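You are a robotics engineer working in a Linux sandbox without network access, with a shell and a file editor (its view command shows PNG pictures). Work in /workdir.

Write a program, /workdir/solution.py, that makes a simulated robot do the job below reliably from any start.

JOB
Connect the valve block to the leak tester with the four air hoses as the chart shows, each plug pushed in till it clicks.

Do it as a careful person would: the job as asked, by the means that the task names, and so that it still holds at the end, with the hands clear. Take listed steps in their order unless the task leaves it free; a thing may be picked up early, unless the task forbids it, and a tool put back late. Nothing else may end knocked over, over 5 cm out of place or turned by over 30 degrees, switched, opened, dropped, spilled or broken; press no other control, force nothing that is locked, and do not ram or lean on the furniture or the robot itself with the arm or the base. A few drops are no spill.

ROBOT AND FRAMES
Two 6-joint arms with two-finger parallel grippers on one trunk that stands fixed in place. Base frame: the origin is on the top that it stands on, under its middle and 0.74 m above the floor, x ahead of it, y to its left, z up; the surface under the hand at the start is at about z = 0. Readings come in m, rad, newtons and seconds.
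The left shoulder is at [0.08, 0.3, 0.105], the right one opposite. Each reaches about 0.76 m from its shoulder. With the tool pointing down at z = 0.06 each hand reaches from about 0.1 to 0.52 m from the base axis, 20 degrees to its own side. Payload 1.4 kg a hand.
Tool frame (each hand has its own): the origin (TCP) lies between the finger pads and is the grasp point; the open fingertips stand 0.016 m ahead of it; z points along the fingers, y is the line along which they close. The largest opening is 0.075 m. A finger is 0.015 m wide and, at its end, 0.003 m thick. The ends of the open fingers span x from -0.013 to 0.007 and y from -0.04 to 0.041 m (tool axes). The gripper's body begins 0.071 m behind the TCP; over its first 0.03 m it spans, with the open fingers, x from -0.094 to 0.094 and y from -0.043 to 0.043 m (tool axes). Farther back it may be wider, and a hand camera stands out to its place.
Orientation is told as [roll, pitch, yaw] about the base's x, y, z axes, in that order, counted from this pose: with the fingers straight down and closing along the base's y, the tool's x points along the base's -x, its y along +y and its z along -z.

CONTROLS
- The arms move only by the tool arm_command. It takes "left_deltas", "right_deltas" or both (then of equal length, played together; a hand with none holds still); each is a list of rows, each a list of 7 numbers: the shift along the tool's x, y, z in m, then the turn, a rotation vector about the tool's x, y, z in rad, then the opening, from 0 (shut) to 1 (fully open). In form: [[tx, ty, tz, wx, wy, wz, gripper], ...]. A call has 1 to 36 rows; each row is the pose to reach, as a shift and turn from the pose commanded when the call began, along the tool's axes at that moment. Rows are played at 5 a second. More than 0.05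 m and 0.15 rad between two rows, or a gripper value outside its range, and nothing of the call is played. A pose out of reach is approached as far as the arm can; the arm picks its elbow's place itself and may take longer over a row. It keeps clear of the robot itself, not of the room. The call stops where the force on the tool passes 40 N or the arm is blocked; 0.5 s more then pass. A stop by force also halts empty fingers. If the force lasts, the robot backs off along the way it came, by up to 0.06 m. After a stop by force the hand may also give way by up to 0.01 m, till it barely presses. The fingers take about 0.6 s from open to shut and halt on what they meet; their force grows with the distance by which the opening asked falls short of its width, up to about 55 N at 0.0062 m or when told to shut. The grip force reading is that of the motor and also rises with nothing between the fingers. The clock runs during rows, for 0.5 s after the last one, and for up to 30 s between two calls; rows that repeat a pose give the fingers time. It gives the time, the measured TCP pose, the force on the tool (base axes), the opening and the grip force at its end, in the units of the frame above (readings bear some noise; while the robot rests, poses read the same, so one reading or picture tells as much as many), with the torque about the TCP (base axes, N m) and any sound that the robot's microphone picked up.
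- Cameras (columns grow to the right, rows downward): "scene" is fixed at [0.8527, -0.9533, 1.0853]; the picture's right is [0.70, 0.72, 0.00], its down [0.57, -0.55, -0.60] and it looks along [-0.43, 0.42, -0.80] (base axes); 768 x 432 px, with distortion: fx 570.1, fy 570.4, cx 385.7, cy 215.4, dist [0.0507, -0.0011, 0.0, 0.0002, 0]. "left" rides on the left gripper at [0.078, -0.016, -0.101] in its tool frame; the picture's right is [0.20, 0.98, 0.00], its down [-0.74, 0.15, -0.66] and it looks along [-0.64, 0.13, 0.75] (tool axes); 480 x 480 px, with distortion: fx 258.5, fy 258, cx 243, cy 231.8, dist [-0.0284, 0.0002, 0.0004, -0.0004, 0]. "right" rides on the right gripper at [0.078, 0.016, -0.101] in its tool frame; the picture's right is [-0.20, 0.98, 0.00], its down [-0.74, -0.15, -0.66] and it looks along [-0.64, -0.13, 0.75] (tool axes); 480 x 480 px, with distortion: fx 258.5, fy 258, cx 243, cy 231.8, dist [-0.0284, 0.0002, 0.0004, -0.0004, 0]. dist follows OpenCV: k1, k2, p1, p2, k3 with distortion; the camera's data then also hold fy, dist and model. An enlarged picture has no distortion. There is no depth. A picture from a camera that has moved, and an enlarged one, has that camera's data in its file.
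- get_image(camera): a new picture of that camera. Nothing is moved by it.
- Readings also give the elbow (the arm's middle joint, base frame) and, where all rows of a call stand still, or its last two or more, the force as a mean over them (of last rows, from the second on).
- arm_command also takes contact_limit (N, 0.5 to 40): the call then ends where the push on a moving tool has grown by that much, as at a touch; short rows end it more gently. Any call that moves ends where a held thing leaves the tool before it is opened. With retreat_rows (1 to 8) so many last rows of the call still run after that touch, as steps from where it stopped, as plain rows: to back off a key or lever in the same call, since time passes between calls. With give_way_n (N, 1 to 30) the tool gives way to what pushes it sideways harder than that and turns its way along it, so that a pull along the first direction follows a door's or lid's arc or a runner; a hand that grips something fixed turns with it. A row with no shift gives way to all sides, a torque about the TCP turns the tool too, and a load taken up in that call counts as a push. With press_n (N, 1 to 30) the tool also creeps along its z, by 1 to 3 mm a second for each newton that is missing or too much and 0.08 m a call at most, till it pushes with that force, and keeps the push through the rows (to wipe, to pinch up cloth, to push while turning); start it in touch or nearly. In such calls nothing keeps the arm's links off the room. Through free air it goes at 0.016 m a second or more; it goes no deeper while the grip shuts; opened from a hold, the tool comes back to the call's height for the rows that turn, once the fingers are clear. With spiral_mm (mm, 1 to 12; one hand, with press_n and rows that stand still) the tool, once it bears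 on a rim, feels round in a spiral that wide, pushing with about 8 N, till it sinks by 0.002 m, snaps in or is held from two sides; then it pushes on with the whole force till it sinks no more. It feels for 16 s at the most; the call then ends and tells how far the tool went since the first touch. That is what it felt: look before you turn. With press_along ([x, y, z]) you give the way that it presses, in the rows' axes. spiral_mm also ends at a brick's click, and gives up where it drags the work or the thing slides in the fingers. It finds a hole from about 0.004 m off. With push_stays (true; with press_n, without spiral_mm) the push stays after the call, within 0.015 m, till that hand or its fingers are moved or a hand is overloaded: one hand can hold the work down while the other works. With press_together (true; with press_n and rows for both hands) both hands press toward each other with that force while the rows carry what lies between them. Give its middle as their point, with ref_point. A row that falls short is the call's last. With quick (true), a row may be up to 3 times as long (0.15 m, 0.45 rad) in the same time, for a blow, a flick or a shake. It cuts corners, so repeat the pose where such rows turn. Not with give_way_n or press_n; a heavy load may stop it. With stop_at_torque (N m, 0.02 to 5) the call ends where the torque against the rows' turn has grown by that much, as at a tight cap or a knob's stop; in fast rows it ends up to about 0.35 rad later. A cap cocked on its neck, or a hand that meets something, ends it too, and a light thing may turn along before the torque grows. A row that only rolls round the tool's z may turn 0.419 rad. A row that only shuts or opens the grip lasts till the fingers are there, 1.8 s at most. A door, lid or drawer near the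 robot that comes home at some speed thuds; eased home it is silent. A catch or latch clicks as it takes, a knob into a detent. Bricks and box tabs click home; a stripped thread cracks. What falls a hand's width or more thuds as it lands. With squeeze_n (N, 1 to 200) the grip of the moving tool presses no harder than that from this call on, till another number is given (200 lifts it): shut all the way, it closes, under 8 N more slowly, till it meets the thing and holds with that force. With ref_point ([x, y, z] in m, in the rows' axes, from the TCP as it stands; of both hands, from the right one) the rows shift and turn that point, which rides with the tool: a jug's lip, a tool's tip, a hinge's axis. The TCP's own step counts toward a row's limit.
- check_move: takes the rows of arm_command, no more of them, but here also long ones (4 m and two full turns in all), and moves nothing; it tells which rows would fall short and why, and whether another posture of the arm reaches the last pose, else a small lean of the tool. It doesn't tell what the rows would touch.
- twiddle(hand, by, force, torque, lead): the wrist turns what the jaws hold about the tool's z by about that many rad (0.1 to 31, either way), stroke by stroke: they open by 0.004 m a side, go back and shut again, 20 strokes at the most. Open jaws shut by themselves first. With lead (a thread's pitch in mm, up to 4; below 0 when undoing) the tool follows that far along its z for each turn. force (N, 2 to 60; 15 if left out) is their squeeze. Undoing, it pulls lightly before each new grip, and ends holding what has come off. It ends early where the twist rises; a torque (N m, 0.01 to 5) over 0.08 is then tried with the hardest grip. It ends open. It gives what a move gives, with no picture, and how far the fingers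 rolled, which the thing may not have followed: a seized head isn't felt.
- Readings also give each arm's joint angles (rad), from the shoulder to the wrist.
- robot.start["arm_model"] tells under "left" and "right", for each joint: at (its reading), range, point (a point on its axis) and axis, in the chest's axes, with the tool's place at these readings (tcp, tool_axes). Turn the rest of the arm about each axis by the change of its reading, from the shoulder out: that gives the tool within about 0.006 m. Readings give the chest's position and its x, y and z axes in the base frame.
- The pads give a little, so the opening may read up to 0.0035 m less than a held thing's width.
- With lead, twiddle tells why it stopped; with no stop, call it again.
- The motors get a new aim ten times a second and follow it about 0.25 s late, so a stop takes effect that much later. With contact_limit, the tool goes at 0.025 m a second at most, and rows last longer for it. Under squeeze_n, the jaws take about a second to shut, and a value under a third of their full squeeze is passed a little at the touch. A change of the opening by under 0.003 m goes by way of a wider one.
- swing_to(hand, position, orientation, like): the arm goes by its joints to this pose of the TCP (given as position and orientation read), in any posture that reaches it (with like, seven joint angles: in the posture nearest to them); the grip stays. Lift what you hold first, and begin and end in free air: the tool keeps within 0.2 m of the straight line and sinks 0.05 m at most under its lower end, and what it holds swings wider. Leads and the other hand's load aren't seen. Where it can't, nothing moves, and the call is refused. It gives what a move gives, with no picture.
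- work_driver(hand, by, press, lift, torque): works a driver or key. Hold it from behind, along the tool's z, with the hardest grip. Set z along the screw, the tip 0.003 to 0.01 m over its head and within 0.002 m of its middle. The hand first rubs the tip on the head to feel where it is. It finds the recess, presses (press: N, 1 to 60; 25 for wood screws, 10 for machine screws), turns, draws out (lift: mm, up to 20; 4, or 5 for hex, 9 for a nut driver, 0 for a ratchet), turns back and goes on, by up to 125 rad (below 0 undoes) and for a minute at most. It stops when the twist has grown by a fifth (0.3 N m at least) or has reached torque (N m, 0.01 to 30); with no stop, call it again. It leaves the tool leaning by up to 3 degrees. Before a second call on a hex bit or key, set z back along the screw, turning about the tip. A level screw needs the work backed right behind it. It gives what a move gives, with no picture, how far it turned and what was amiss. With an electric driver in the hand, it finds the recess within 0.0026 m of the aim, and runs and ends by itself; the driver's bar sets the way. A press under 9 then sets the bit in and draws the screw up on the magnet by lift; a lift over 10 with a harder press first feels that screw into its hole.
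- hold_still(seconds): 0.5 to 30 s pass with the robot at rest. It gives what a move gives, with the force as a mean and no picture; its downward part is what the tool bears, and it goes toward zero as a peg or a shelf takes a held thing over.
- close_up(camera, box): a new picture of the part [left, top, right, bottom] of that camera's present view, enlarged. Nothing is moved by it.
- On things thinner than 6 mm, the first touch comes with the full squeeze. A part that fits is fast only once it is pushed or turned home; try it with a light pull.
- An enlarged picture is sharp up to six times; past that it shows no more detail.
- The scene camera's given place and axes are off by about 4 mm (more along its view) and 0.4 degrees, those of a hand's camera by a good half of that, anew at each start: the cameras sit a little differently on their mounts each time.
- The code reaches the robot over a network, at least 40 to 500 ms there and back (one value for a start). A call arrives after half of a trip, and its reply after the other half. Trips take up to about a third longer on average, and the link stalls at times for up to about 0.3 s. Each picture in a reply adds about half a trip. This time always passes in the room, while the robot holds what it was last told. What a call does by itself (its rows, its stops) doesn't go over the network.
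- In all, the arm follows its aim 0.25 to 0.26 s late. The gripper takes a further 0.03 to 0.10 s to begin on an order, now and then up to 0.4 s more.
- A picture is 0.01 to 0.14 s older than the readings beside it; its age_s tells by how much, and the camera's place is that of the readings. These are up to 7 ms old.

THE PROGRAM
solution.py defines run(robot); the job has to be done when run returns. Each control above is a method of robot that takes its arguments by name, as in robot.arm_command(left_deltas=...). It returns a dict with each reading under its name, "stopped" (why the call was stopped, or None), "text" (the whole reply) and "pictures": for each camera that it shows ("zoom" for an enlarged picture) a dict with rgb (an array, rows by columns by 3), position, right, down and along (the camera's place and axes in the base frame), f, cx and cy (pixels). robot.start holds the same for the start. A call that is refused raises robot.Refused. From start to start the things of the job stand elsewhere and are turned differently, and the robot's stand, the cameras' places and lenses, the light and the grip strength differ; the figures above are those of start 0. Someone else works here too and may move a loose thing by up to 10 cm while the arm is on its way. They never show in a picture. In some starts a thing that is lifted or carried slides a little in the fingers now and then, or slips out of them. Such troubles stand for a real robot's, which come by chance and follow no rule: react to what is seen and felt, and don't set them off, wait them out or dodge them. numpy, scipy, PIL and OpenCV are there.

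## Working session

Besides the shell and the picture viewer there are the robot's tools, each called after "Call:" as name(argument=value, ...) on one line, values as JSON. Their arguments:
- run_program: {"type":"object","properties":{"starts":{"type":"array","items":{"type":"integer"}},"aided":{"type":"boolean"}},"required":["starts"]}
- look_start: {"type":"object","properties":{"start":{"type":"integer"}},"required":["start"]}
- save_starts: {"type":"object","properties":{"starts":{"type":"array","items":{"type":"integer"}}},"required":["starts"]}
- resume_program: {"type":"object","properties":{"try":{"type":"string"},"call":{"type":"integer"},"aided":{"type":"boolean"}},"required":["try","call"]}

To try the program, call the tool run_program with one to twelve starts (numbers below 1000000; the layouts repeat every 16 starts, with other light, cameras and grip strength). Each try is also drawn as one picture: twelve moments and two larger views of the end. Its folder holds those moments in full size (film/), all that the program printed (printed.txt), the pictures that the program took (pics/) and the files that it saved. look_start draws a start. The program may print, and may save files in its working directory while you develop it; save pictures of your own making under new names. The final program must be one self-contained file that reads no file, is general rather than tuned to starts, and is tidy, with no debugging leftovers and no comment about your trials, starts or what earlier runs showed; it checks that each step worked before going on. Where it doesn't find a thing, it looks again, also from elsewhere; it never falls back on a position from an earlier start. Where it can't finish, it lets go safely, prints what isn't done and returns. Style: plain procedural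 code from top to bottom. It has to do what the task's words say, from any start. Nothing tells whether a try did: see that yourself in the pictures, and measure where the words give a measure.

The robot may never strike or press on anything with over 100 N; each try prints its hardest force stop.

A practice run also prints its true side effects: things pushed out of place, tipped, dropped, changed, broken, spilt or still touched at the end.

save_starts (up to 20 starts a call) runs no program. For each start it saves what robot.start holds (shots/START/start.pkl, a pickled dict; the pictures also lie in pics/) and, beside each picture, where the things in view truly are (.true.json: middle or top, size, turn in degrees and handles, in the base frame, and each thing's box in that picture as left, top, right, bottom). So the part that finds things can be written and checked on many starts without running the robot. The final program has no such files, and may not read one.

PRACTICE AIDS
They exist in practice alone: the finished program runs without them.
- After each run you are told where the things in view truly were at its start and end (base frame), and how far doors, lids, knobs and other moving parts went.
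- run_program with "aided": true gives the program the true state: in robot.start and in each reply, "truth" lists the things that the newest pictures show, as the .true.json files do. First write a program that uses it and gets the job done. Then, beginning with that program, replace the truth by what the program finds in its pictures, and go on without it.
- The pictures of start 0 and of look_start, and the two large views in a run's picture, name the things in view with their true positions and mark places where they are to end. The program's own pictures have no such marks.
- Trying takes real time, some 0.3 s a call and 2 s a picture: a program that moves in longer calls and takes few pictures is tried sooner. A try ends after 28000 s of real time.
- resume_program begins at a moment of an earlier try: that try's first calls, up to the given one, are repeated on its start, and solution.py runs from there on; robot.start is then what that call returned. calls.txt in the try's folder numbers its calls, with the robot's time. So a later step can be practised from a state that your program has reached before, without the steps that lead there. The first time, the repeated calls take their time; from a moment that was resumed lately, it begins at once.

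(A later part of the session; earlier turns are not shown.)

```bash
cd /workdir/dev && cat p6_job.py
```

```text
# ---------------------------------------------------------------- looking round

LOOKOUT = np.array([0, -0.1, 1.3, 1.4, np.pi / 2, 0])      # a posture high over everything on the bench


def viewpoints(bot):
    """The scene camera; then, with each arm in one posture after another, the scene's and that hand's camera."""
    yield "scene"
    for hand in HANDS[::-1]:
        for swing, twist in ((-0.6, 2), (0, 2), (0.9, 2), (0.9, -2), (0, -2), (-0.6, -2), (-1.2, -2), (-1.2, 2)):
            if travel(bot, hand, LOOKOUT + [swing, 0, 0, 0, 0, twist]):
                yield from ("scene", hand)
        park(bot, hand)


def locate_units(bot):
    for camera in viewpoints(bot):
        row = find_row(bot, camera)
        if row:
            shift, bot["row"] = levelled(bot["picture"], row)
            bot["scene shift"] = bot["scene shift"] + shift * (camera == "scene")
            return True
    return False


def learn_wiring(bot):
    """The jobs (unit, port, colour) that the chart gives, or None."""
    for camera in viewpoints(bot):
        chart, wiring = read_chart(bot, camera)
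        bot["chart"] = chart if wiring else bot["chart"] or chart
        if wiring:
            return sorted((name, ports[name], colour) for colour, ports in wiring.items() for name in PORTS)
    return None


def calibrate(bot, hand):
    """Learn from a look at a label by how much each joint truly stands off its reading."""
    arm = bot["arm"][hand]
    plans = [(plan_plugging(bot, hand, name, index, 0), name, index) for name in PORTS for index in range(4)]
    for (_, roll), name, index in sorted(plan for plan in plans if plan[0])[:3]:
        origin, axes = unit_pose(bot, name)
        position, R = plugging_pose(port_pose((origin, axes), index), usual_tip(0), 0, roll, 0.012)
        seen = travel(bot, hand, inverse(arm, position + UP * 0.04, R), RELEASE_OPENING) \
            and find_label(look(bot, hand), name, (origin + UP * 0.008, axes), position)
        if seen:
            tcp, R, points, joint_axes = forward(arm, bot["q"][hand])
            true = chained((origin, axes), relative((tcp, R), seen))
            J = np.c_[np.cross(joint_axes, tcp - points), 0.17 * joint_axes]
            miss = np.r_[true[0] - tcp, 0.17 * turn_of(true[1] @ R.T)]
            arm["at"] = arm["at"] - np.linalg.solve(J @ J.T + 0.08 ** 2 * np.eye(6), J @ miss)
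            break
    park(bot, hand)


def hidden(bot, pic, points):
    """Which of the points lie behind a known thing, as the picture sees them."""
    return np.any([behind_box((pic["position"] - origin) @ axes, (points - origin) @ axes, low - 0.005, high + 0.005)
                   for (origin, axes), low, high in obstacles(bot)], axis=0)


def plugs_among(bot, pic, image, places, colour):
    """The loose plugs at any of the places, best first; image tells where the picture shows their colour."""
    pixels = project(pic, places)
    likely = in_view(pic, pixels) & (sample(image, pixels) > 0.4)
    for name, index in (port for port, fastened in bot["done"].items() if fastened == colour):
        plug = placed(port_pose(unit_pose(bot, name), index), AHEAD * 0.015)
        likely &= np.linalg.norm(pixels - project(pic, plug), axis=-1) > 0.035 * pixels_per_metre(pic, plug)
    places = places[likely]
    return [{"score": score, "centre": centre, "heading": heading, "colour": colour, "width": PLUG_WIDTH, "behind": 0}
            for score, centre, heading in find_plugs(pic, image, places[~hidden(bot, pic, places)])]


def survey(bot, camera):
    """Find the loose plugs, and map where the hoses lie."""
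    pic = look(bot, camera)
    if camera == "scene":
        bot["chart"] = search_chart(pic) or bot["chart"]
    cells = placed(bot["row"], bench_grid(*MAP_AREA, 0.004 - PORT_HEIGHT, MAP_CELL))
    bot["map"] = {colour: np.zeros(cells.shape[:2], np.float32) for colour in COLOURS}
    found = []
    for half in (cells[:len(cells) // 2 + 20], cells[len(cells) // 2 - 20:]):
        zoom = zoom_on(bot, camera, pic, half[::20, ::20].reshape(-1, 3))
        pixels = project(zoom, cells)
        seen = in_view(zoom, pixels) & ~hidden(bot, zoom, cells)
        for colour, image in colour_maps(zoom).items():
            bot["map"][colour] = np.maximum(bot["map"][colour], sample(image, pixels) * seen)
            found += plugs_among(bot, zoom, image, half + UP * (PLUG_HEIGHT - 0.004), colour)
    bot["plugs"] = {colour: [] for colour in COLOURS}
    for plug in sorted(found, key=lambda plug: -plug["score"]):
        known = bot["plugs"][plug["colour"]]
        loose = 2 - list(bot["done"].values()).count(plug["colour"])
        if len(known) < loose and all(np.linalg.norm(plug["centre"] - other["centre"]) > 0.02 for other in known):
            known.append(plug)


def sight(bot, hand, thing, radius):
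    """The thing as the hand's camera sees it within radius of where it is expected, or None."""
    pic, centre = look(bot, hand), thing["centre"]
    image = colour_maps(pic)[thing["colour"]]
    if thing["width"] == PLUG_WIDTH:
        places = bench_grid(centre - radius, centre + radius, PLUG_HEIGHT, 0.002)
        plugs = [plug for plug in plugs_among(bot, pic, image, places, thing["colour"]) if plug["score"] > 0.62]
        return max(plugs, key=lambda plug: plug["score"] - 2 * np.linalg.norm(plug["centre"] - centre), default=None)
    bend, aside = combinations(np.radians(np.arange(-24, 25, 4)), np.arange(-radius, radius, 0.001))
    along, across = combinations(np.linspace(-0.012, 0.012, 9), np.linspace(-0.004, 0.004, 5))
    headings = thing["heading"] + bend
    centres = centre + level(thing["heading"] + np.pi / 2) * aside[:, None]
    strips = centres[:, None] + level(headings)[:, None] * along[:, None] \
        + level(headings + np.pi / 2)[:, None] * across[:, None]
    shown = sample(image, project(pic, strips)).mean(1) - 2 * np.abs(aside)
    return dict(thing, centre=centres[shown.argmax()], heading=headings[shown.argmax()]) if shown.max() > 0.3 else None


def gripped_plug(bot, hand, colour):
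    """The gripped plug's tip in the tool's frame, its pitch and how far its face stands ahead of the TCP, or None."""
    pic = zoom_on(bot, hand, bot["robot"].start["pictures"][hand], placed(
        read_pose(bot["robot"].start, hand), box_corners((-0.018, -0.022, 0.003), (0.038, 0.022, 0.012))))
    tool = bot["pose"][hand]
    plug, share = find_held_plug(pic, tool, -GRIP_PITCH)
    body, tip = sample(colour_maps(pic)[colour], project(pic, placed(chained(tool, plug), [
        [[-0.003, side, -0.007] for side in (-0.002, 0, 0.002)], [[ahead, 0, 0] for ahead in (0.009, 0.012, 0.014)]])))
    if share < 0.4 or body.mean() < 0.25 or tip.min() > 0.4:
        return None
    ray = plug[0] - bot["arm"][hand]["camera"]
    ahead = plug[0][0] + ray[0] / ray[2] * (0.0095 - plug[0][2])
    return placed(plug, AHEAD * PLUG_TIP), np.arcsin(plug[1][2, 0]), ahead


# ---------------------------------------------------------------- handling

AIM_OFFSETS = 0.001 * np.array([[0, 0, 0.8], [0, 0, 2.2], [0, 1.4, 0.8], [0, -1.4, 0.8], [0, 0, -0.8]])
CARRY_HEIGHT = 0.07


def holds(bot, hand, width):
    return width - 0.003 < bot["reading"][hand + "_opening"] < width + 0.0025


def rise(bot, hand, height=HOVER):
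    position, R = bot["pose"][hand]
    return nudge(bot, hand, position + UP * height, R, 0.02, learn=False)


def grip_on_bench(bot, hand, position, R, width):
    """Lower the hand till its fingers touch the bench, and shut them. Returns whether they hold that width."""
    if not nudge(bot, hand, position, R, 0.005, learn=False):
        return False
    sinking = inverse(bot["arm"][hand], position - UP * 0.005, R) - inverse(bot["arm"][hand], position, R)
    for _ in range(4):
        height = bot["pose"][hand][0][2]
        if not play_route(bot, hand, [bot["aim"][hand] + sinking]):
            return False
        if bot["pose"][hand][0][2] > height - 0.002:
            break
    slant = abs(R[2, 1]) * (bot["opening"][hand] - width) / 2      # closing lifts the lower finger by this much
    if slant > 0.001:
        play(bot, hand, [bot["aim"][hand] + sinking * slant / 0.005], width + 0.005)
    set_opening(bot, hand, 0.0 if width == PLUG_WIDTH else width - 0.005)
    return holds(bot, hand, width)


def take(bot, grip):
    """Go to the thing, centre the hand over it by its camera, and grip it."""
    hand, thing, (position, R) = grip["hand"], grip["thing"], grip["pose"]
    arm = bot["arm"][hand]
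    if not travel(bot, hand, inverse(arm, position + UP * HOVER, R), grip["opening"]):
        return False
    for radius in (0.05, 0.02, 0.015):
        seen = sight(bot, hand, thing, radius)
        if seen is None:
            return False
        twist = wrap(2 * (seen["heading"] - thing["heading"])) / 2
        options = turns(UP, twist * np.linspace(1, 0, 5)) @ R
        places = bench_pose(seen["centre"], options, grip["opening"])
        fits = slack(arm, inverse(arm, places, options) + ELBOW_RESERVE / 2) > 0.02
        if not fits.any():
            return False
        thing, position, R = seen, places[fits.argmax()], options[fits.argmax()]
        if clearance(arm, inverse(arm, position, R), grip["opening"], obstacles(bot)) < -0.015:
            return False
        if radius < 0.05 and np.linalg.norm((position - bot["pose"][hand][0])[:2]) < 0.003:
            break
        if not nudge(bot, hand, position + UP * 0.022, R, 0.015):
            return False
    return grip_on_bench(bot, hand, position, R, thing["width"])


def settle_grip(bot, hand, job):
    """Check how the plug lies in the fingers, and grip it anew till that suits. Returns what gripped_plug does."""
    name, index, colour = job
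    for again in (True, True, False):
        held = gripped_plug(bot, hand, colour)
        if held is None:
            return None
        _, pitch, ahead = held
        plugging = plan_plugging(bot, hand, name, index, pitch)
        if plugging and (plugging[0] < 0.8 or not again) and 0.011 < ahead < 0.023:
            return held
        centre = placed(bot["pose"][hand], [ahead - PLUG_BODY / 2, 0, 0.009]) * [1, 1, 0] + UP * PLUG_HEIGHT
        R = bot["pose"][hand][1] @ turns(SIDE, GRIP_PITCH - pitch)
        position = bench_pose(centre, R, RELEASE_OPENING)
        if not again:
            return None
        set_opening(bot, hand, RELEASE_OPENING)
        if not (nudge(bot, hand, position + UP * 0.008, R, 0.005) and grip_on_bench(bot, hand, position, R, PLUG_WIDTH)):
            return None


def lay_down(bot, hand, position, R, width):
    """Carry what the hand holds to that pose on the bench, and let go of it there."""
    above = inverse(bot["arm"][hand], position + UP * HOVER, R)
    carried = rise(bot, hand, CARRY_HEIGHT) and travel(bot, hand, above)
    if carried and holds(bot, hand, width) and nudge(bot, hand, position + UP * 0.012, R, 0.015):
        nudge(bot, hand, position, R, 0.005, learn=False)
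    set_opening(bot, hand, width + 0.012)


def sight_port(bot, task):
    """Bring the task's port up to date from the unit's label. Returns whether that was seen."""
    pic = look(bot, task["hand"])
    seen = find_label(pic, task["name"], task["unit"], bot["pose"][task["hand"]][0])
    if seen:
        task["unit"], task["port"] = seen, port_pose(seen, task["index"])
    return bool(seen)


def tip_place(bot, task):
    """Where the plug's tip is, from the point that is aimed at and along the port's axes."""
    return (placed(bot["pose"][task["hand"]], task["tip"]) - task["port"][0]) @ task["port"][1] - task["offset"]


def pose_at(task, gap):
    """Tool pose that puts the plug's tip that far in front of the port."""
    port = placed(task["port"], task["offset"]), task["port"][1]
    return plugging_pose(port, task["tip"], task["pitch"], task["roll"], gap)


def draw_near(bot, task):
    """Approach the unit till its label comes into view."""
    return any(nudge(bot, task["hand"], *pose_at(task, gap)) and sight_port(bot, task) for gap in (0.022, 0.012, 0.004))


def line_up(bot, task):
    """Bring the plug's tip before the middle of the port, and then up to it."""
    hand = task["hand"]
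    for gap in (0.008, 0.004, 0.003, 0.003):
        if not nudge(bot, hand, *pose_at(task, gap)):
            return False
        sight_port(bot, task)
        miss = tip_place(bot, task)
        if miss[0] < 0.006 and np.linalg.norm(miss[1:]) < 0.0012:
            break
    done = nudge(bot, hand, *pose_at(task, -0.002), 0.004, learn=False)
    task["lead"] = bot["aim"][hand] - bot["q"][hand]
    return done


def bear(bot, task, q, force):
    """Rest at these joint angles and push along the port's axis; below zero it pulls. Returns tip_place."""
    point, axes = task["port"]
    play_route(bot, task["hand"], [lean(bot["arm"][task["hand"]], q, point, axes @ AHEAD * -force)] * 2)
    sight_port(bot, task)
    return tip_place(bot, task)


def joints_at(bot, task, gap):
    return inverse(bot["arm"][task["hand"]], *pose_at(task, gap))


def resting(bot, hand):
    """Joint angles to command so that the arm stays where it is without pushing."""
    return bot["q"][hand] + bot["lag"][hand].mean(0)


def edge_to_middle(bot, task):
    """Rest the tip lightly on the unit's face, and edge it toward the point aimed at till it is there or sinks in."""
    for _ in range(8):
        miss = bear(bot, task, joints_at(bot, task, -0.004) + task["lead"], 2)
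        off = np.linalg.norm(miss[1:])
        if miss[0] < -0.0035 or off < 0.0008:
            break
        position, R = pose_at(task, -0.004)
        step = task["port"][1] @ (miss * [0, -1, -1]) / off * np.clip(off, 0.0015, 0.003)
        task["lead"] += inverse(bot["arm"][task["hand"]], position + step, R) - joints_at(bot, task, -0.004)


def push_home(bot, task):
    """Push the plug in till it clicks, and try it with a light pull. Returns whether it is fast."""
    hand, clicks = task["hand"], bot["clicks"]
    for task["offset"] in AIM_OFFSETS:
        edge_to_middle(bot, task)
        for force in (3, 7, 11, 15, 19, 23):
            gap = bear(bot, task, joints_at(bot, task, -PLUG_TIP) + task["lead"], force)[0]
            if bot["clicks"] > clicks or (force > 10 and gap > -0.005):
                break
        if bot["clicks"] > clicks or gap < -0.005 or not holds(bot, hand, PLUG_WIDTH):
            break
    gap = bear(bot, task, resting(bot, hand), 0)[0]
    if bot["clicks"] == clicks and gap > 0.002 - PLUG_TIP:
        return False
    home = resting(bot, hand)
    if bear(bot, task, home, -6 if bot["clicks"] > clicks else -12)[0] > gap + 0.003:
        return False
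    play_route(bot, hand, [home])
    return True


def back_off(bot, task):
    """Draw the plug straight out of the port and clear of it."""
    gap = tip_place(bot, task)[0]
    for force in (-4, -8, -12, -16):
        if gap < -0.001:
            gap = bear(bot, task, joints_at(bot, task, gap + 0.005) + bot["lag"][task["hand"]].mean(0), force)[0]
    nudge(bot, task["hand"], *pose_at(task, 0.032), learn=False)


def plug_in(bot, hand, job, held):
    """Carry the gripped plug to its port and push it in. Returns whether it is fast there."""
    name, index, colour = job
    expected = unit_pose(bot, name)
    task = {"hand": hand, "name": name, "index": index, "unit": expected, "port": port_pose(expected, index),
            "tip": held[0], "pitch": held[1], "roll": plan_plugging(bot, hand, name, index, held[1])[1],
            "offset": AIM_OFFSETS[0]}
    position, R = pose_at(task, STAND_OFF)
    if not (rise(bot, hand, CARRY_HEIGHT) and travel(bot, hand, inverse(bot["arm"][hand], position + UP * 0.025, R))):
        return False
    for _ in range(3):
        held = holds(bot, hand, PLUG_WIDTH) and gripped_plug(bot, hand, colour)
        plugging = held and 0.009 < held[2] < 0.026 and plan_plugging(bot, hand, name, index, held[1])
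        if not plugging:
            return False
        task.update(tip=held[0], pitch=held[1], roll=plugging[1], offset=AIM_OFFSETS[0])
        found = draw_near(bot, task)
        if found and line_up(bot, task) and push_home(bot, task):
            return True
        back_off(bot, task)
        if not found:
            break
    return False


def leave_plug(bot, hand):
    """Let go of a plug that is in, and draw the fingers off it."""
    set_opening(bot, hand, RELEASE_OPENING)
    position, R = bot["pose"][hand]
    nudge(bot, hand, position - R[:, 2] * 0.025 + UP * 0.015 + bot["row"][1] @ AHEAD * 0.015, R, learn=False)


def put_back(bot, grip, job):
    """After a step that failed, lay down what the hand still holds where it is handy."""
    hand, width = grip["hand"], grip["thing"]["width"]
    if bot["pose"][hand][0][2] > 0.035 and bot["opening"][hand] < width and holds(bot, hand, width):
        position, R = bot["pose"][hand]
        thing = dict(grip["thing"], centre=position * [1, 1, 0], heading=heading_of(R[:, 0]) - grip["flip"])
        laying = plan_laying(bot, dict(grip, thing=thing), handy_places(bot, job))
        lay_down(bot, hand, *(laying[1] if laying else grip["pose"]), width)
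    else:
        set_opening(bot, hand, max(bot["reading"][hand + "_opening"], width) + 0.009)


def do_step(bot, job, way, grip, laying):
    """Returns whether the step worked. It ends with the hand empty and parked."""
    hand = grip["hand"]
    worked = take(bot, grip)
    if worked and way == "plug in":
        held = settle_grip(bot, hand, job)
        worked = bool(held) and plug_in(bot, hand, job, held)
    if not worked:
        put_back(bot, grip, job)
        rise(bot, hand)
    elif way == "plug in":
        bot["done"][job[:2]] = job[2]
        leave_plug(bot, hand)
    else:
        lay_down(bot, hand, *laying, grip["thing"]["width"])
        rise(bot, hand)
    park(bot, hand)
    return worked


def next_step(bot, jobs, tries):
    for camera in viewpoints(bot):
        survey(bot, camera)
        step = plan_step(bot, jobs, tries)
        if step:
            return step
    return None


def run(robot):
    bot = make_bot(robot)
    for hand in HANDS:
        reset_aim(bot, hand)
        play_route(bot, hand, [bot["aim"][hand] - [0, 0.4, 0, 0, 0, 0]], RELEASE_OPENING)
        park(bot, hand)
    jobs = locate_units(bot) and learn_wiring(bot)
    if not jobs:
        print("Not done: no hose is connected; the", "chart" if bot["row"] else "units", "could not be made out.")
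        return
    for hand in HANDS:
        calibrate(bot, hand)
    tries = []
    while jobs and len(tries) < 40:
        step = next_step(bot, jobs, tries)
        if step is None:
            break
        for hand in HANDS:
            park(bot, hand)
        tries.append(step[:2])
        do_step(bot, *step)
        jobs = [job for job in jobs if job[:2] not in bot["done"]]
    for hand in HANDS:
        park(bot, hand)
    for name, index, colour in jobs:
        print(f"Not done: the {colour} hose is not in port {PORTS[name][index]} of the {name}.")
    if not jobs:
        print("All four hoses are connected.")
```

```bash
cd /workdir/dev && cat p5_plan.py p4_scene.py
```

```text
# ---------------------------------------------------------------- planning

PLUG_WIDTH = 0.015
HOSE_WIDTH = 0.0065
HOSE_REACH = 0.5        # how far from its fastened end the free end of a hose is laid
FACE_AHEAD = 0.016      # of the TCP, for the front face of a well gripped plug
GRIP_PITCH = 0.06
RELEASE_OPENING = 0.024
STAND_OFF = 0.04        # of a plug's tip before its port
HOVER = 0.05
PUSH = 18.0
PLUG_BOXES = [((0.0, -0.0075, -0.0075), (0.045, 0.0075, 0.0075)), ((0.045, -0.005, -0.015), (0.085, 0.005, 0.003))]
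CHART_BOX = ((-0.21, -0.171, 0.0), (0.21, 0.129, 0.02))
MAP_CELL = 0.002
MAP_AREA = np.array([[-0.1, -0.56], [0.37, 0.56]])      # where hoses are looked for, in the frame of the row


def shortfall(value, wanted):
    """0 where the value is as large as wanted, rising to 1 as it falls to zero."""
    return np.maximum(1 - value / wanted, 0) ** 2


def unit_pose(bot, name):
    return placed(bot["row"], SIDE * UNIT_PLACES[name]), bot["row"][1]


def port_pose(pose, index):
    return placed(pose, SIDE * PORT_PLACES[index]), pose[1]


def obstacles(bot):
    """Boxes round the chart, the units, and the plugs that are in with the first stretch of their hoses."""
    boxes = [(unit_pose(bot, name), *np.array(box)) for name in PORTS for box in UNIT_BOXES[name]] if bot["row"] else []
    boxes += [(port_pose(unit_pose(bot, name), index), *np.array(box))
              for name, index in bot["done"] for box in PLUG_BOXES]
    if bot["chart"]:
        boxes.append((bot["chart"], *np.array(CHART_BOX)))
    return boxes


def usual_tip(pitch):
    """Where the tip of a well gripped plug lies in the tool's frame."""
    return np.array([FACE_AHEAD, 0, 0.009]) + PLUG_TIP * np.array([np.cos(pitch), 0, np.sin(pitch)])


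def plugging_pose(port, tip, pitch, roll, gap):
    """Tool pose that brings a plug's tip, given in the tool's frame, that far in front of a port."""
    R = port[1] @ tool_axes(np.pi, pitch, roll)
    return placed(port, AHEAD * gap) - R @ tip, R


def plan_plugging(bot, hand, name, index, pitch):
    """Cost and roll about the port's axis of the best way to push in a plug gripped at that pitch, or None."""
    arm, port, rolls = bot["arm"][hand], port_pose(unit_pose(bot, name), index), np.radians(np.arange(-37.5, 31, 2.5))
    far, home = (inverse(arm, *plugging_pose(port, usual_tip(pitch), pitch, rolls, gap))
                 for gap in (STAND_OFF, -PLUG_TIP))
    room = np.minimum(slack(arm, far), slack(arm, home))
    headroom = slack(arm, lean(arm, home, port[0], port[1] @ AHEAD * -PUSH)) + 0.15
    clear = clearance(arm, np.array([far, home]), RELEASE_OPENING, obstacles(bot)).min(0) + 0.003
    cost = shortfall(room, 0.35) + shortfall(headroom, 0.3) + shortfall(clear, 0.012) + rolls ** 2
    cost[(room < 0.05) | (headroom < 0) | (clear < 0)] = np.inf
    return (cost.min(), rolls[cost.argmin()]) if np.isfinite(cost.min()) else None


def bench_pose(centre, R, opening):
    """Place of the TCP at which the fingers stand on the bench on both sides of centre."""
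    ahead = FACE_AHEAD - PLUG_BODY / 2
    depth = (fingertip_drop(R, opening) - centre[..., 2] + ahead * R[..., 2, 0]) / -R[..., 2, 2]
    return centre - R[..., 0] * ahead - R[..., 2] * depth[..., None]


def on_map(bot, layer, points):
    """Values of a layer of the bench's map at the points."""
    return sample(layer, (((points - bot["row"][0]) @ bot["row"][1])[..., :2] - MAP_AREA[0]) / MAP_CELL)


def other_hoses(bot, colour):
    return np.max([layer for other, layer in bot["map"].items() if other != colour], axis=0)


def hose_spots(bot, plug):
    """Spots of the hose behind a plug, as things to grip."""
    layer, spots = cv2.GaussianBlur(bot["map"][plug["colour"]], (0, 0), 1), []
    heading, bends = plug["heading"], np.radians(np.arange(-30, 31, 3))
    point = (plug["centre"] - level(heading) * 0.02) * [1, 1, 0] + UP * HOSE_WIDTH / 2
    for behind in np.arange(0.03, 0.17, 0.01):
        shown = on_map(bot, layer, point - level(heading + bends)[:, None] * np.linspace(0.005, 0.02, 6)[:, None])
        shown = shown.mean(1) - 0.2 * np.abs(bends)
        if shown.max() < 0.15:
            break
        heading += bends[shown.argmax()]
        point = point - level(heading) * 0.01
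        spots.append(dict(plug, centre=point, heading=heading, width=HOSE_WIDTH, behind=behind))
    return spots[1::2]


def plan_grip(bot, hand, thing, for_plugging):
    """The best way to take a thing (a plug, or a spot of a hose) off the bench, or None."""
    arm, is_plug = bot["arm"][hand], thing["width"] == PLUG_WIDTH
    if for_plugging:
        choices = [0], np.radians(np.arange(-25, 26, 5)), [GRIP_PITCH], np.radians(np.arange(-20, 21, 5))
    else:
        rolls = np.arange(-20, 21, 5) if is_plug else np.arange(-10, 11, 5)
        choices = [0, np.pi], np.radians(np.arange(-40, 41, 10)), np.radians(np.arange(-35, 36, 5)), np.radians(rolls)
    flip, askew, pitch, roll, play = combinations(*choices, [0.009, 0.016])
    R = tool_axes(thing["heading"] + flip + askew, pitch, roll)
    opening = thing["width"] / np.cos(askew) + 0.018 * np.abs(np.tan(askew)) + play
    position = bench_pose(thing["centre"], R, opening)
    q, above = inverse(arm, position, R), inverse(arm, position + UP * HOVER, R)
    room = np.minimum(slack(arm, q), slack(arm, above) + 0.1)
    cost = (askew / 0.45) ** 2 + (roll / 0.4) ** 2 + (pitch / 0.6) ** 2 + 2 * shortfall(room, 0.25) + 0.4 * (play < 0.01)
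    best = [k for k in np.argsort(cost) if room[k] > 0.1][:600]
    if not best:
        return None
    boxes, clear = obstacles(bot), np.zeros(len(best))
    for size in np.unique(opening[best]):
        same = opening[best] == size
        clear[same] = clearance(arm, np.array([q[best][same], above[best][same]]), size, boxes).min(0)
    along, across = combinations(np.linspace(-0.008, 0.008, 5), np.linspace(-1, 1, 15))
    towards = heading_of(R[best, :, 1])[:, None]
    spots = thing["centre"] + level(towards) * (across * (opening[best, None] / 2 + 0.004))[..., None] \
        + level(towards + np.pi / 2) * along[:, None]
    crowding = np.minimum(8 * on_map(bot, other_hoses(bot, thing["colour"]), spots).mean(1), 1)
    cost = np.where(clear > 0.002, cost[best] + 2 * shortfall(clear, 0.015) + 5 * crowding, np.inf)
    if not np.isfinite(cost.min()):
        return None
    k = best[cost.argmin()]
    return {"hand": hand, "thing": thing, "cost": cost.min(), "pose": (position[k], R[k]),
            "opening": opening[k], "flip": flip[k], "pitch": pitch[k]}


def settled(bot, colour, centre, heading):
    """Where a plug comes to rest when it is let go of, and whether it can be laid there at all.

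    A hose that is fastened at its other end springs back a little and turns the plug.
    """
    for (name, index), fastened in bot["done"].items():
        if fastened == colour:
            chord = (centre - placed(port_pose(unit_pose(bot, name), index), AHEAD * 0.05)) * [1, 1, 0]
            length, bearing = np.linalg.norm(chord, axis=-1), heading_of(chord)
            natural = bearing + np.sign(chord @ bot["row"][1][:, 1]) * (2.36 - 3.3 * length)
            spring = 0.055 * np.clip((0.48 - length) / 0.2, 0, 1)
            possible = (length < HOSE_REACH) & (length > 0.1) & (np.abs(wrap(heading - natural)) < 1.3)
            return centre + level(bearing) * spring[:, None], natural, possible
    return centre, heading, np.ones(len(centre), bool)


def handy_places(bot, job):
    """Centres and headings at which to lay a plug so that it can be taken for the job, and how awkward each is."""
    name, index, colour = job
    x, y, heading = combinations(np.arange(-0.04, 0.24, 0.02), np.arange(-0.36, 0.47, 0.015),
                                 np.radians(np.arange(0, 360, 20)))
    centre = placed(bot["row"], np.c_[x, y, 0 * x + PLUG_HEIGHT - PORT_HEIGHT])
    rest, pointing, possible = settled(bot, colour, centre, heading)
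    cost, boxes = np.full(len(x), np.inf), obstacles(bot)
    for hand in HANDS:
        arm, plugging = bot["arm"][hand], plan_plugging(bot, hand, name, index, GRIP_PITCH)
        for roll in (0, -0.2, 0.2) if plugging else ():
            q = inverse(arm, rest + UP * 0.009, tool_axes(pointing, GRIP_PITCH, roll))
            fits = possible & (slack(arm, q) > 0.1)
            clear = clearance(arm, q[fits], RELEASE_OPENING, boxes)
            awkward = plugging[0] + (roll / 0.4) ** 2 + 2 * shortfall(slack(arm, q[fits]), 0.35) \
                + 3 * shortfall(clear, 0.025)
            cost[fits] = np.minimum(cost[fits], np.where(clear > 0, awkward, np.inf))
    cost += 3 * np.mean([hidden(bot, bot["robot"].start["pictures"]["scene"], rest + shift)
                         for shift in level(np.arange(4) * np.pi / 2) * 0.025], axis=0)
    free = cv2.distanceTransform((other_hoses(bot, colour) < 0.3).astype(np.uint8), cv2.DIST_L2, 3) * MAP_CELL
    for place, way in ((centre, heading), (rest, pointing)):
        axis = place[:, None] + level(way)[:, None] * np.linspace(-0.025, 0.025, 6)[:, None]
        cost += 1.5 * shortfall(on_map(bot, free, axis).min(1), 0.035)
    from_ports = np.hypot(np.maximum(x, 0), np.maximum(np.abs(y) - 4 * PORT_STEP, 0))
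    cost += 0.15 * wrap(heading - pointing) ** 2 + 3 * shortfall(from_ports, 0.12)
    return [values[np.isfinite(cost)] for values in (centre, heading, cost)]


def peril(bot, plugs):
    """How near the bench's edge the outermost of the plugs lies: 0 well clear of it, 1 at about a hand's width."""
    out = [(plug["centre"] - bot["row"][0]) @ bot["row"][1][:, 0] for plug in plugs]
    return np.clip((max(out, default=0) - 0.16) / 0.08, 0, 1.5)


def plan_laying(bot, grip, places):
    """Cost and tool pose of the best way to lay the gripped thing so that its plug lies at one of the places."""
    arm, thing = bot["arm"][grip["hand"]], grip["thing"]
    k, roll, tilt = combinations(np.argsort(places[2])[:2000], np.radians([-36, -18, 0, 18, 36]),
                                 [-0.5, -0.25, 0, 0.25])
    centre, heading, cost = (values[k] for values in places)
    R = tool_axes(heading + grip["flip"], grip["pitch"] + tilt, roll)
    spot = centre - level(heading) * thing["behind"]
    position = bench_pose(spot, R, thing["width"]) + UP * (0.004 + 0.02 * np.abs(tilt[:, None]))
    q, above = inverse(arm, position, R), inverse(arm, position + UP * HOVER, R)
    room, way = np.minimum(slack(arm, q), slack(arm, above) + 0.05), np.linalg.norm(spot - thing["centre"], axis=1)
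    twist = (q - inverse(arm, *grip["pose"])) @ [1, 0, 0, 0, 0, -1]
    cost = cost + shortfall(room, 0.2) + 0.8 * roll ** 2 + 2 * tilt ** 2 + 2 * way + 2 * shortfall(way, 0.04) \
        + 0.15 * twist ** 2 + (twist / 2) ** 6
    ends = bot["plugs"][thing["colour"]]
    for end in (plug["centre"] for plug in ends):
        if np.linalg.norm(end - thing["centre"]) > 0.3:      # shoved along, the hose's far end may slide off the bench
            shove = np.linalg.norm(end - thing["centre"]) - np.linalg.norm(end - spot, axis=1)
            cost += 30 * peril(bot, ends) * np.maximum(shove, 0)
    best = np.argsort(cost)
    best = best[room[best] > 0.05][:1500]
    if not len(best):
        return None
    clear = clearance(arm, np.array([q[best], above[best]]), RELEASE_OPENING, obstacles(bot)).min(0)
    cost = np.where(clear > 0.005, cost[best] + 2 * shortfall(clear, 0.015), np.inf)
    k = best[cost.argmin()]
    return (cost.min(), (position[k], R[k])) if np.isfinite(cost.min()) else None


def plug_for(bot, job):
    """The loose plug that is to go into the job's port, or None where it was not seen."""
    name, _, colour = job
    plugs = bot["plugs"][colour]
    if colour in bot["done"].values():
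        return plugs[0] if plugs else None
    towards = [np.sign(UNIT_PLACES[name]) * (plug["centre"] - bot["row"][0]) @ bot["row"][1][:, 1] for plug in plugs]
    return plugs[np.argmax(towards)] if len(plugs) > 1 or sum(towards) > 0 else None


def postponement(bot, job, way, jobs):
    """The cost of taking this step before others.

    A hose that lies near the bench's edge is drawn in first, since loops swing outward as they form. Then come the
    valve's ends, and then the tester's ports from the valve's side on, so that no hose winds round another.
    """
    own, ends = plug_for(bot, job), bot["plugs"][job[2]]
    cost = 4 * (peril(bot, [plug for _, _, colour in jobs for plug in bot["plugs"][colour]]) ** 2 - peril(bot, ends) ** 2)
    drawn_in = 0 if way == "plug in" else peril(bot, [own])
    cost += 6 * max(peril(bot, [plug for plug in ends if plug is not own]) ** 2 - drawn_in ** 2, 0)
    if job[0] == "tester":
        earlier = sum(1 + (colour == job[2]) for name, index, colour in jobs if name == "valve" or index < job[1])
        cost += 3 * earlier * np.clip(3 - 4 * drawn_in, 0, 1)
    return cost + 20 * max(0.7 - own["score"], 0)


def plan_step(bot, jobs, tries):
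    """What to do next: the job, the way ("plug in", "move plug" or "move hose"), the grip and where to lay it."""
    best, places = (np.inf, None), {}
    options = [(extra + postponement(bot, job, way, jobs) + 1.2 * tries.count((job, way)), job, way)
               for way, extra in (("plug in", 0), ("move plug", 1.8), ("move hose", 3.5))
               for job in jobs if plug_for(bot, job)]
    for base, job, way in sorted(options):
        if base > best[0]:
            break
        plug = plug_for(bot, job)
        for hand, thing in itertools.product(HANDS, hose_spots(bot, plug) if way == "move hose" else [plug]):
            grip = plan_grip(bot, hand, thing, way == "plug in")
            cost = base + grip["cost"] + 8 * thing["behind"] if grip else np.inf
            if cost >= best[0]:
                continue
            if way == "plug in":
                then = plan_plugging(bot, hand, *job[:2], GRIP_PITCH)
            else:
                places[job] = places.get(job) or handy_places(bot, job)
                then = plan_laying(bot, grip, places[job])
            if then and cost + then[0] / 2 < best[0]:
                best = (cost + then[0] / 2, (job, way, grip, then[1]))
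    return best[1]


# ---------------------------------------------------------------- the units and the chart

BENCH = (-0.25, -1.05), (0.7, 0.6)
CHART_HEIGHT = 0.115    # of the middle of its coloured bars
CHART_LEAN = 0.52
CHART_ROWS = 0.0463 * np.array([-1.5, -0.5, 0.5, 1.5])
BAR_SIZE = (0.179, 0.027)
CHART_CELLS = {"valve": (-0.143, 0.023), "tester": (0.142, 0.029)}      # place across the chart, height of the print


def find_row(bot, camera):
    """Pose of the middle of the row of ports, as this camera's data make it appear, or None."""
    outlines = [outline for name, place in UNIT_PLACES.items() for outline in label_outlines(name, place)]
    pic = look(bot, camera)
    centre = (np.array([0.35, -0.2, PORT_HEIGHT]), np.eye(3))
    best = (None, 0.72)
    tried = []
    for guess in search_label(pic, outlines, centre, (-0.23, 0.23), 0.002, 0.4, np.arange(-0.6, 0.61, 0.04), [0]):
        if len(tried) == 8 or best[1] > 0.8:
            break
        if all(np.linalg.norm(guess[0] - place) > 0.04 for place in tried):
            tried.append(guess[0])
            zoom = zoom_on(bot, camera, pic, placed(guess, box_corners((-0.06, -0.24, 0.037), (0.03, 0.24, 0.037))))
            closer = search_label(zoom, outlines, guess, (-0.215, 0.215), 0.0006, 0.04,
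                                  np.arange(-0.12, 0.121, 0.015), np.arange(-0.018, 0.02, 0.009))
            fits = [fit_label(zoom, outlines, pose) for pose in closer[:4]]
            best = max([best] + [fit for fit in fits if abs(fit[0][0][2] - PORT_HEIGHT) < 0.035], key=lambda fit: fit[1])
    return best[0]


def levelled(pic, row):
    """The shift of the camera that brings the apparent row to its true height, and the row's pose after it."""
    ray = unit(row[0] - pic["position"])
    doubt = np.eye(3) + 2 * np.outer(ray, ray)      # distances along the view are the less certain
    shift = doubt[2] / doubt[2, 2] * (PORT_HEIGHT - row[0][2])
    return shift, (row[0] + shift, turns(UP, heading_of(row[1][:, 1]) - np.pi / 2))


def chart_axes(heading):
    """Across the chart, down it and into it, for a chart that faces that way."""
    across = level(heading + np.pi / 2)
    down = level(heading) * np.sin(CHART_LEAN) - UP * np.cos(CHART_LEAN)
    return np.array([across, down, np.cross(across, down)]).T


def search_chart(pic):
    """The pose at which the picture best shows four bars of the hoses' colours."""
    colours = np.dstack(list(colour_maps(pic).values()))
    places = bench_grid(*BENCH, CHART_HEIGHT, 0.008)
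    pixels = project(pic, places)
    near = cv2.dilate(colours, np.ones((3, 3)), iterations=int(0.05 * np.median(pixels_per_metre(pic, places))) + 8)
    places = places[in_view(pic, pixels) & (sample(near, pixels).min(-1) > 0.4)]
    spots = np.array([[across, down + off, 0] for down in CHART_ROWS for across, off in
                      ((-0.08, 0.008), (-0.05, -0.008), (0.05, 0.008), (0.08, -0.008), (-0.1, 0), (0.1, 0))])
    best = (1.2, None)
    for heading in np.radians(np.arange(0, 360, 8)) if len(places) else []:
        axes = chart_axes(heading)
        shown = sample(colours, project(pic, places[:, None] + spots @ axes.T)).reshape(-1, 4, 6, 4)
        bars = shown[:, :, :4].mean(2) - shown[:, :, 4:].mean(2)
        score = np.minimum(bars.max(1).sum(1), bars.max(2).sum(1)) * ((places - pic["position"]) @ axes[:, 2] > 0)
        if score.max() > best[0]:
            best = (score.max(), (places[score.argmax()], axes))
    return best[1]


def match_print(pic, chart, name, row):
    """How well each port name of a unit matches the print in that row of the chart."""
    across, height = CHART_CELLS[name]
    cell, scores = 0.0008, []
    u, v = np.meshgrid(np.arange(-0.047, 0.047, cell) + across, np.arange(-0.018, 0.018, cell) + row)
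    pixels = project(pic, placed(chart, np.stack([u, v, 0 * u], -1)))
    view = sample(pic["rgb"].astype(np.float32).mean(2), pixels)
    view[~in_view(pic, pixels)] = np.percentile(view, 75)
    strip, *letters = label_outlines(name)
    for place in PORT_PLACES:
        word = [outline for outline in letters if abs(outline[:, 1].mean() - place) < PORT_STEP / 2]
        low, high = np.vstack(word).min(0), np.vstack(word).max(0)
        size = cell * (high[0] - low[0]) / height
        half = 0.004 if name == "valve" else 0.008
        image = draw_outlines([strip + [0.004, 0.01, 0] * np.sign(strip - strip.mean(0))] + word, size,
                              (low[0] - size, high[0] + size), (low[1] - half, high[1] + half))
        widths = [min(view.shape[1], int(image.shape[1] * stretch)) for stretch in (0.85, 0.92, 1, 1.08)]
        templates = [cv2.GaussianBlur(cv2.resize(image, (width, len(image))), (0, 0), 0.8) for width in widths]
        scores.append(max(cv2.matchTemplate(view, template, cv2.TM_CCOEFF_NORMED).max() for template in templates))
    return scores


def best_order(scores):
    """For each row its column, no column twice; None if another order fits nearly as well."""
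    totals = sorted((sum(row[k] for row, k in zip(scores, order)), order)
                    for order in itertools.permutations(range(4)))
    return totals[-1][1] if totals[-1][0] > 2.2 and totals[-1][0] - totals[-2][0] > 0.15 else None


def read_chart(bot, camera):
    """The chart's pose and, for each colour, its port on each unit; either may be None."""
    pic = look(bot, camera)
    chart = search_chart(pic)
    if chart is None:
        return None, None
    zoom = zoom_on(bot, camera, pic, placed(chart, box_corners((-0.21, -0.11, 0), (0.21, 0.11, 0))))
    colours = np.dstack(list(colour_maps(zoom).values()))
    bar = np.array([[-1, -1], [1, -1], [1, 1], [-1, 1]]) * BAR_SIZE / 2
    edges = outline_edges([np.c_[bar + [0, row], np.zeros(4)] for row in CHART_ROWS], 0.002)
    fitted, share = fit_edges(zoom, colours.max(2), edges, chart, (14, 10, 6, 4, 4), (20, 20, 20))
    if share < 0.5:
        return chart, None
    spots = [[[across, row, 0] for across in (-0.07, -0.05, 0.05, 0.07)] for row in CHART_ROWS]
    orders = [best_order(sample(colours, project(zoom, placed(fitted, spots))).mean(1))]
    orders += [best_order([match_print(zoom, fitted, name, row) for row in CHART_ROWS]) for name in PORTS]
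    if None in orders:
        return chart, None
    return chart, {list(COLOURS)[colour]: {"valve": valve, "tester": tester} for colour, valve, tester in zip(*orders)}
```

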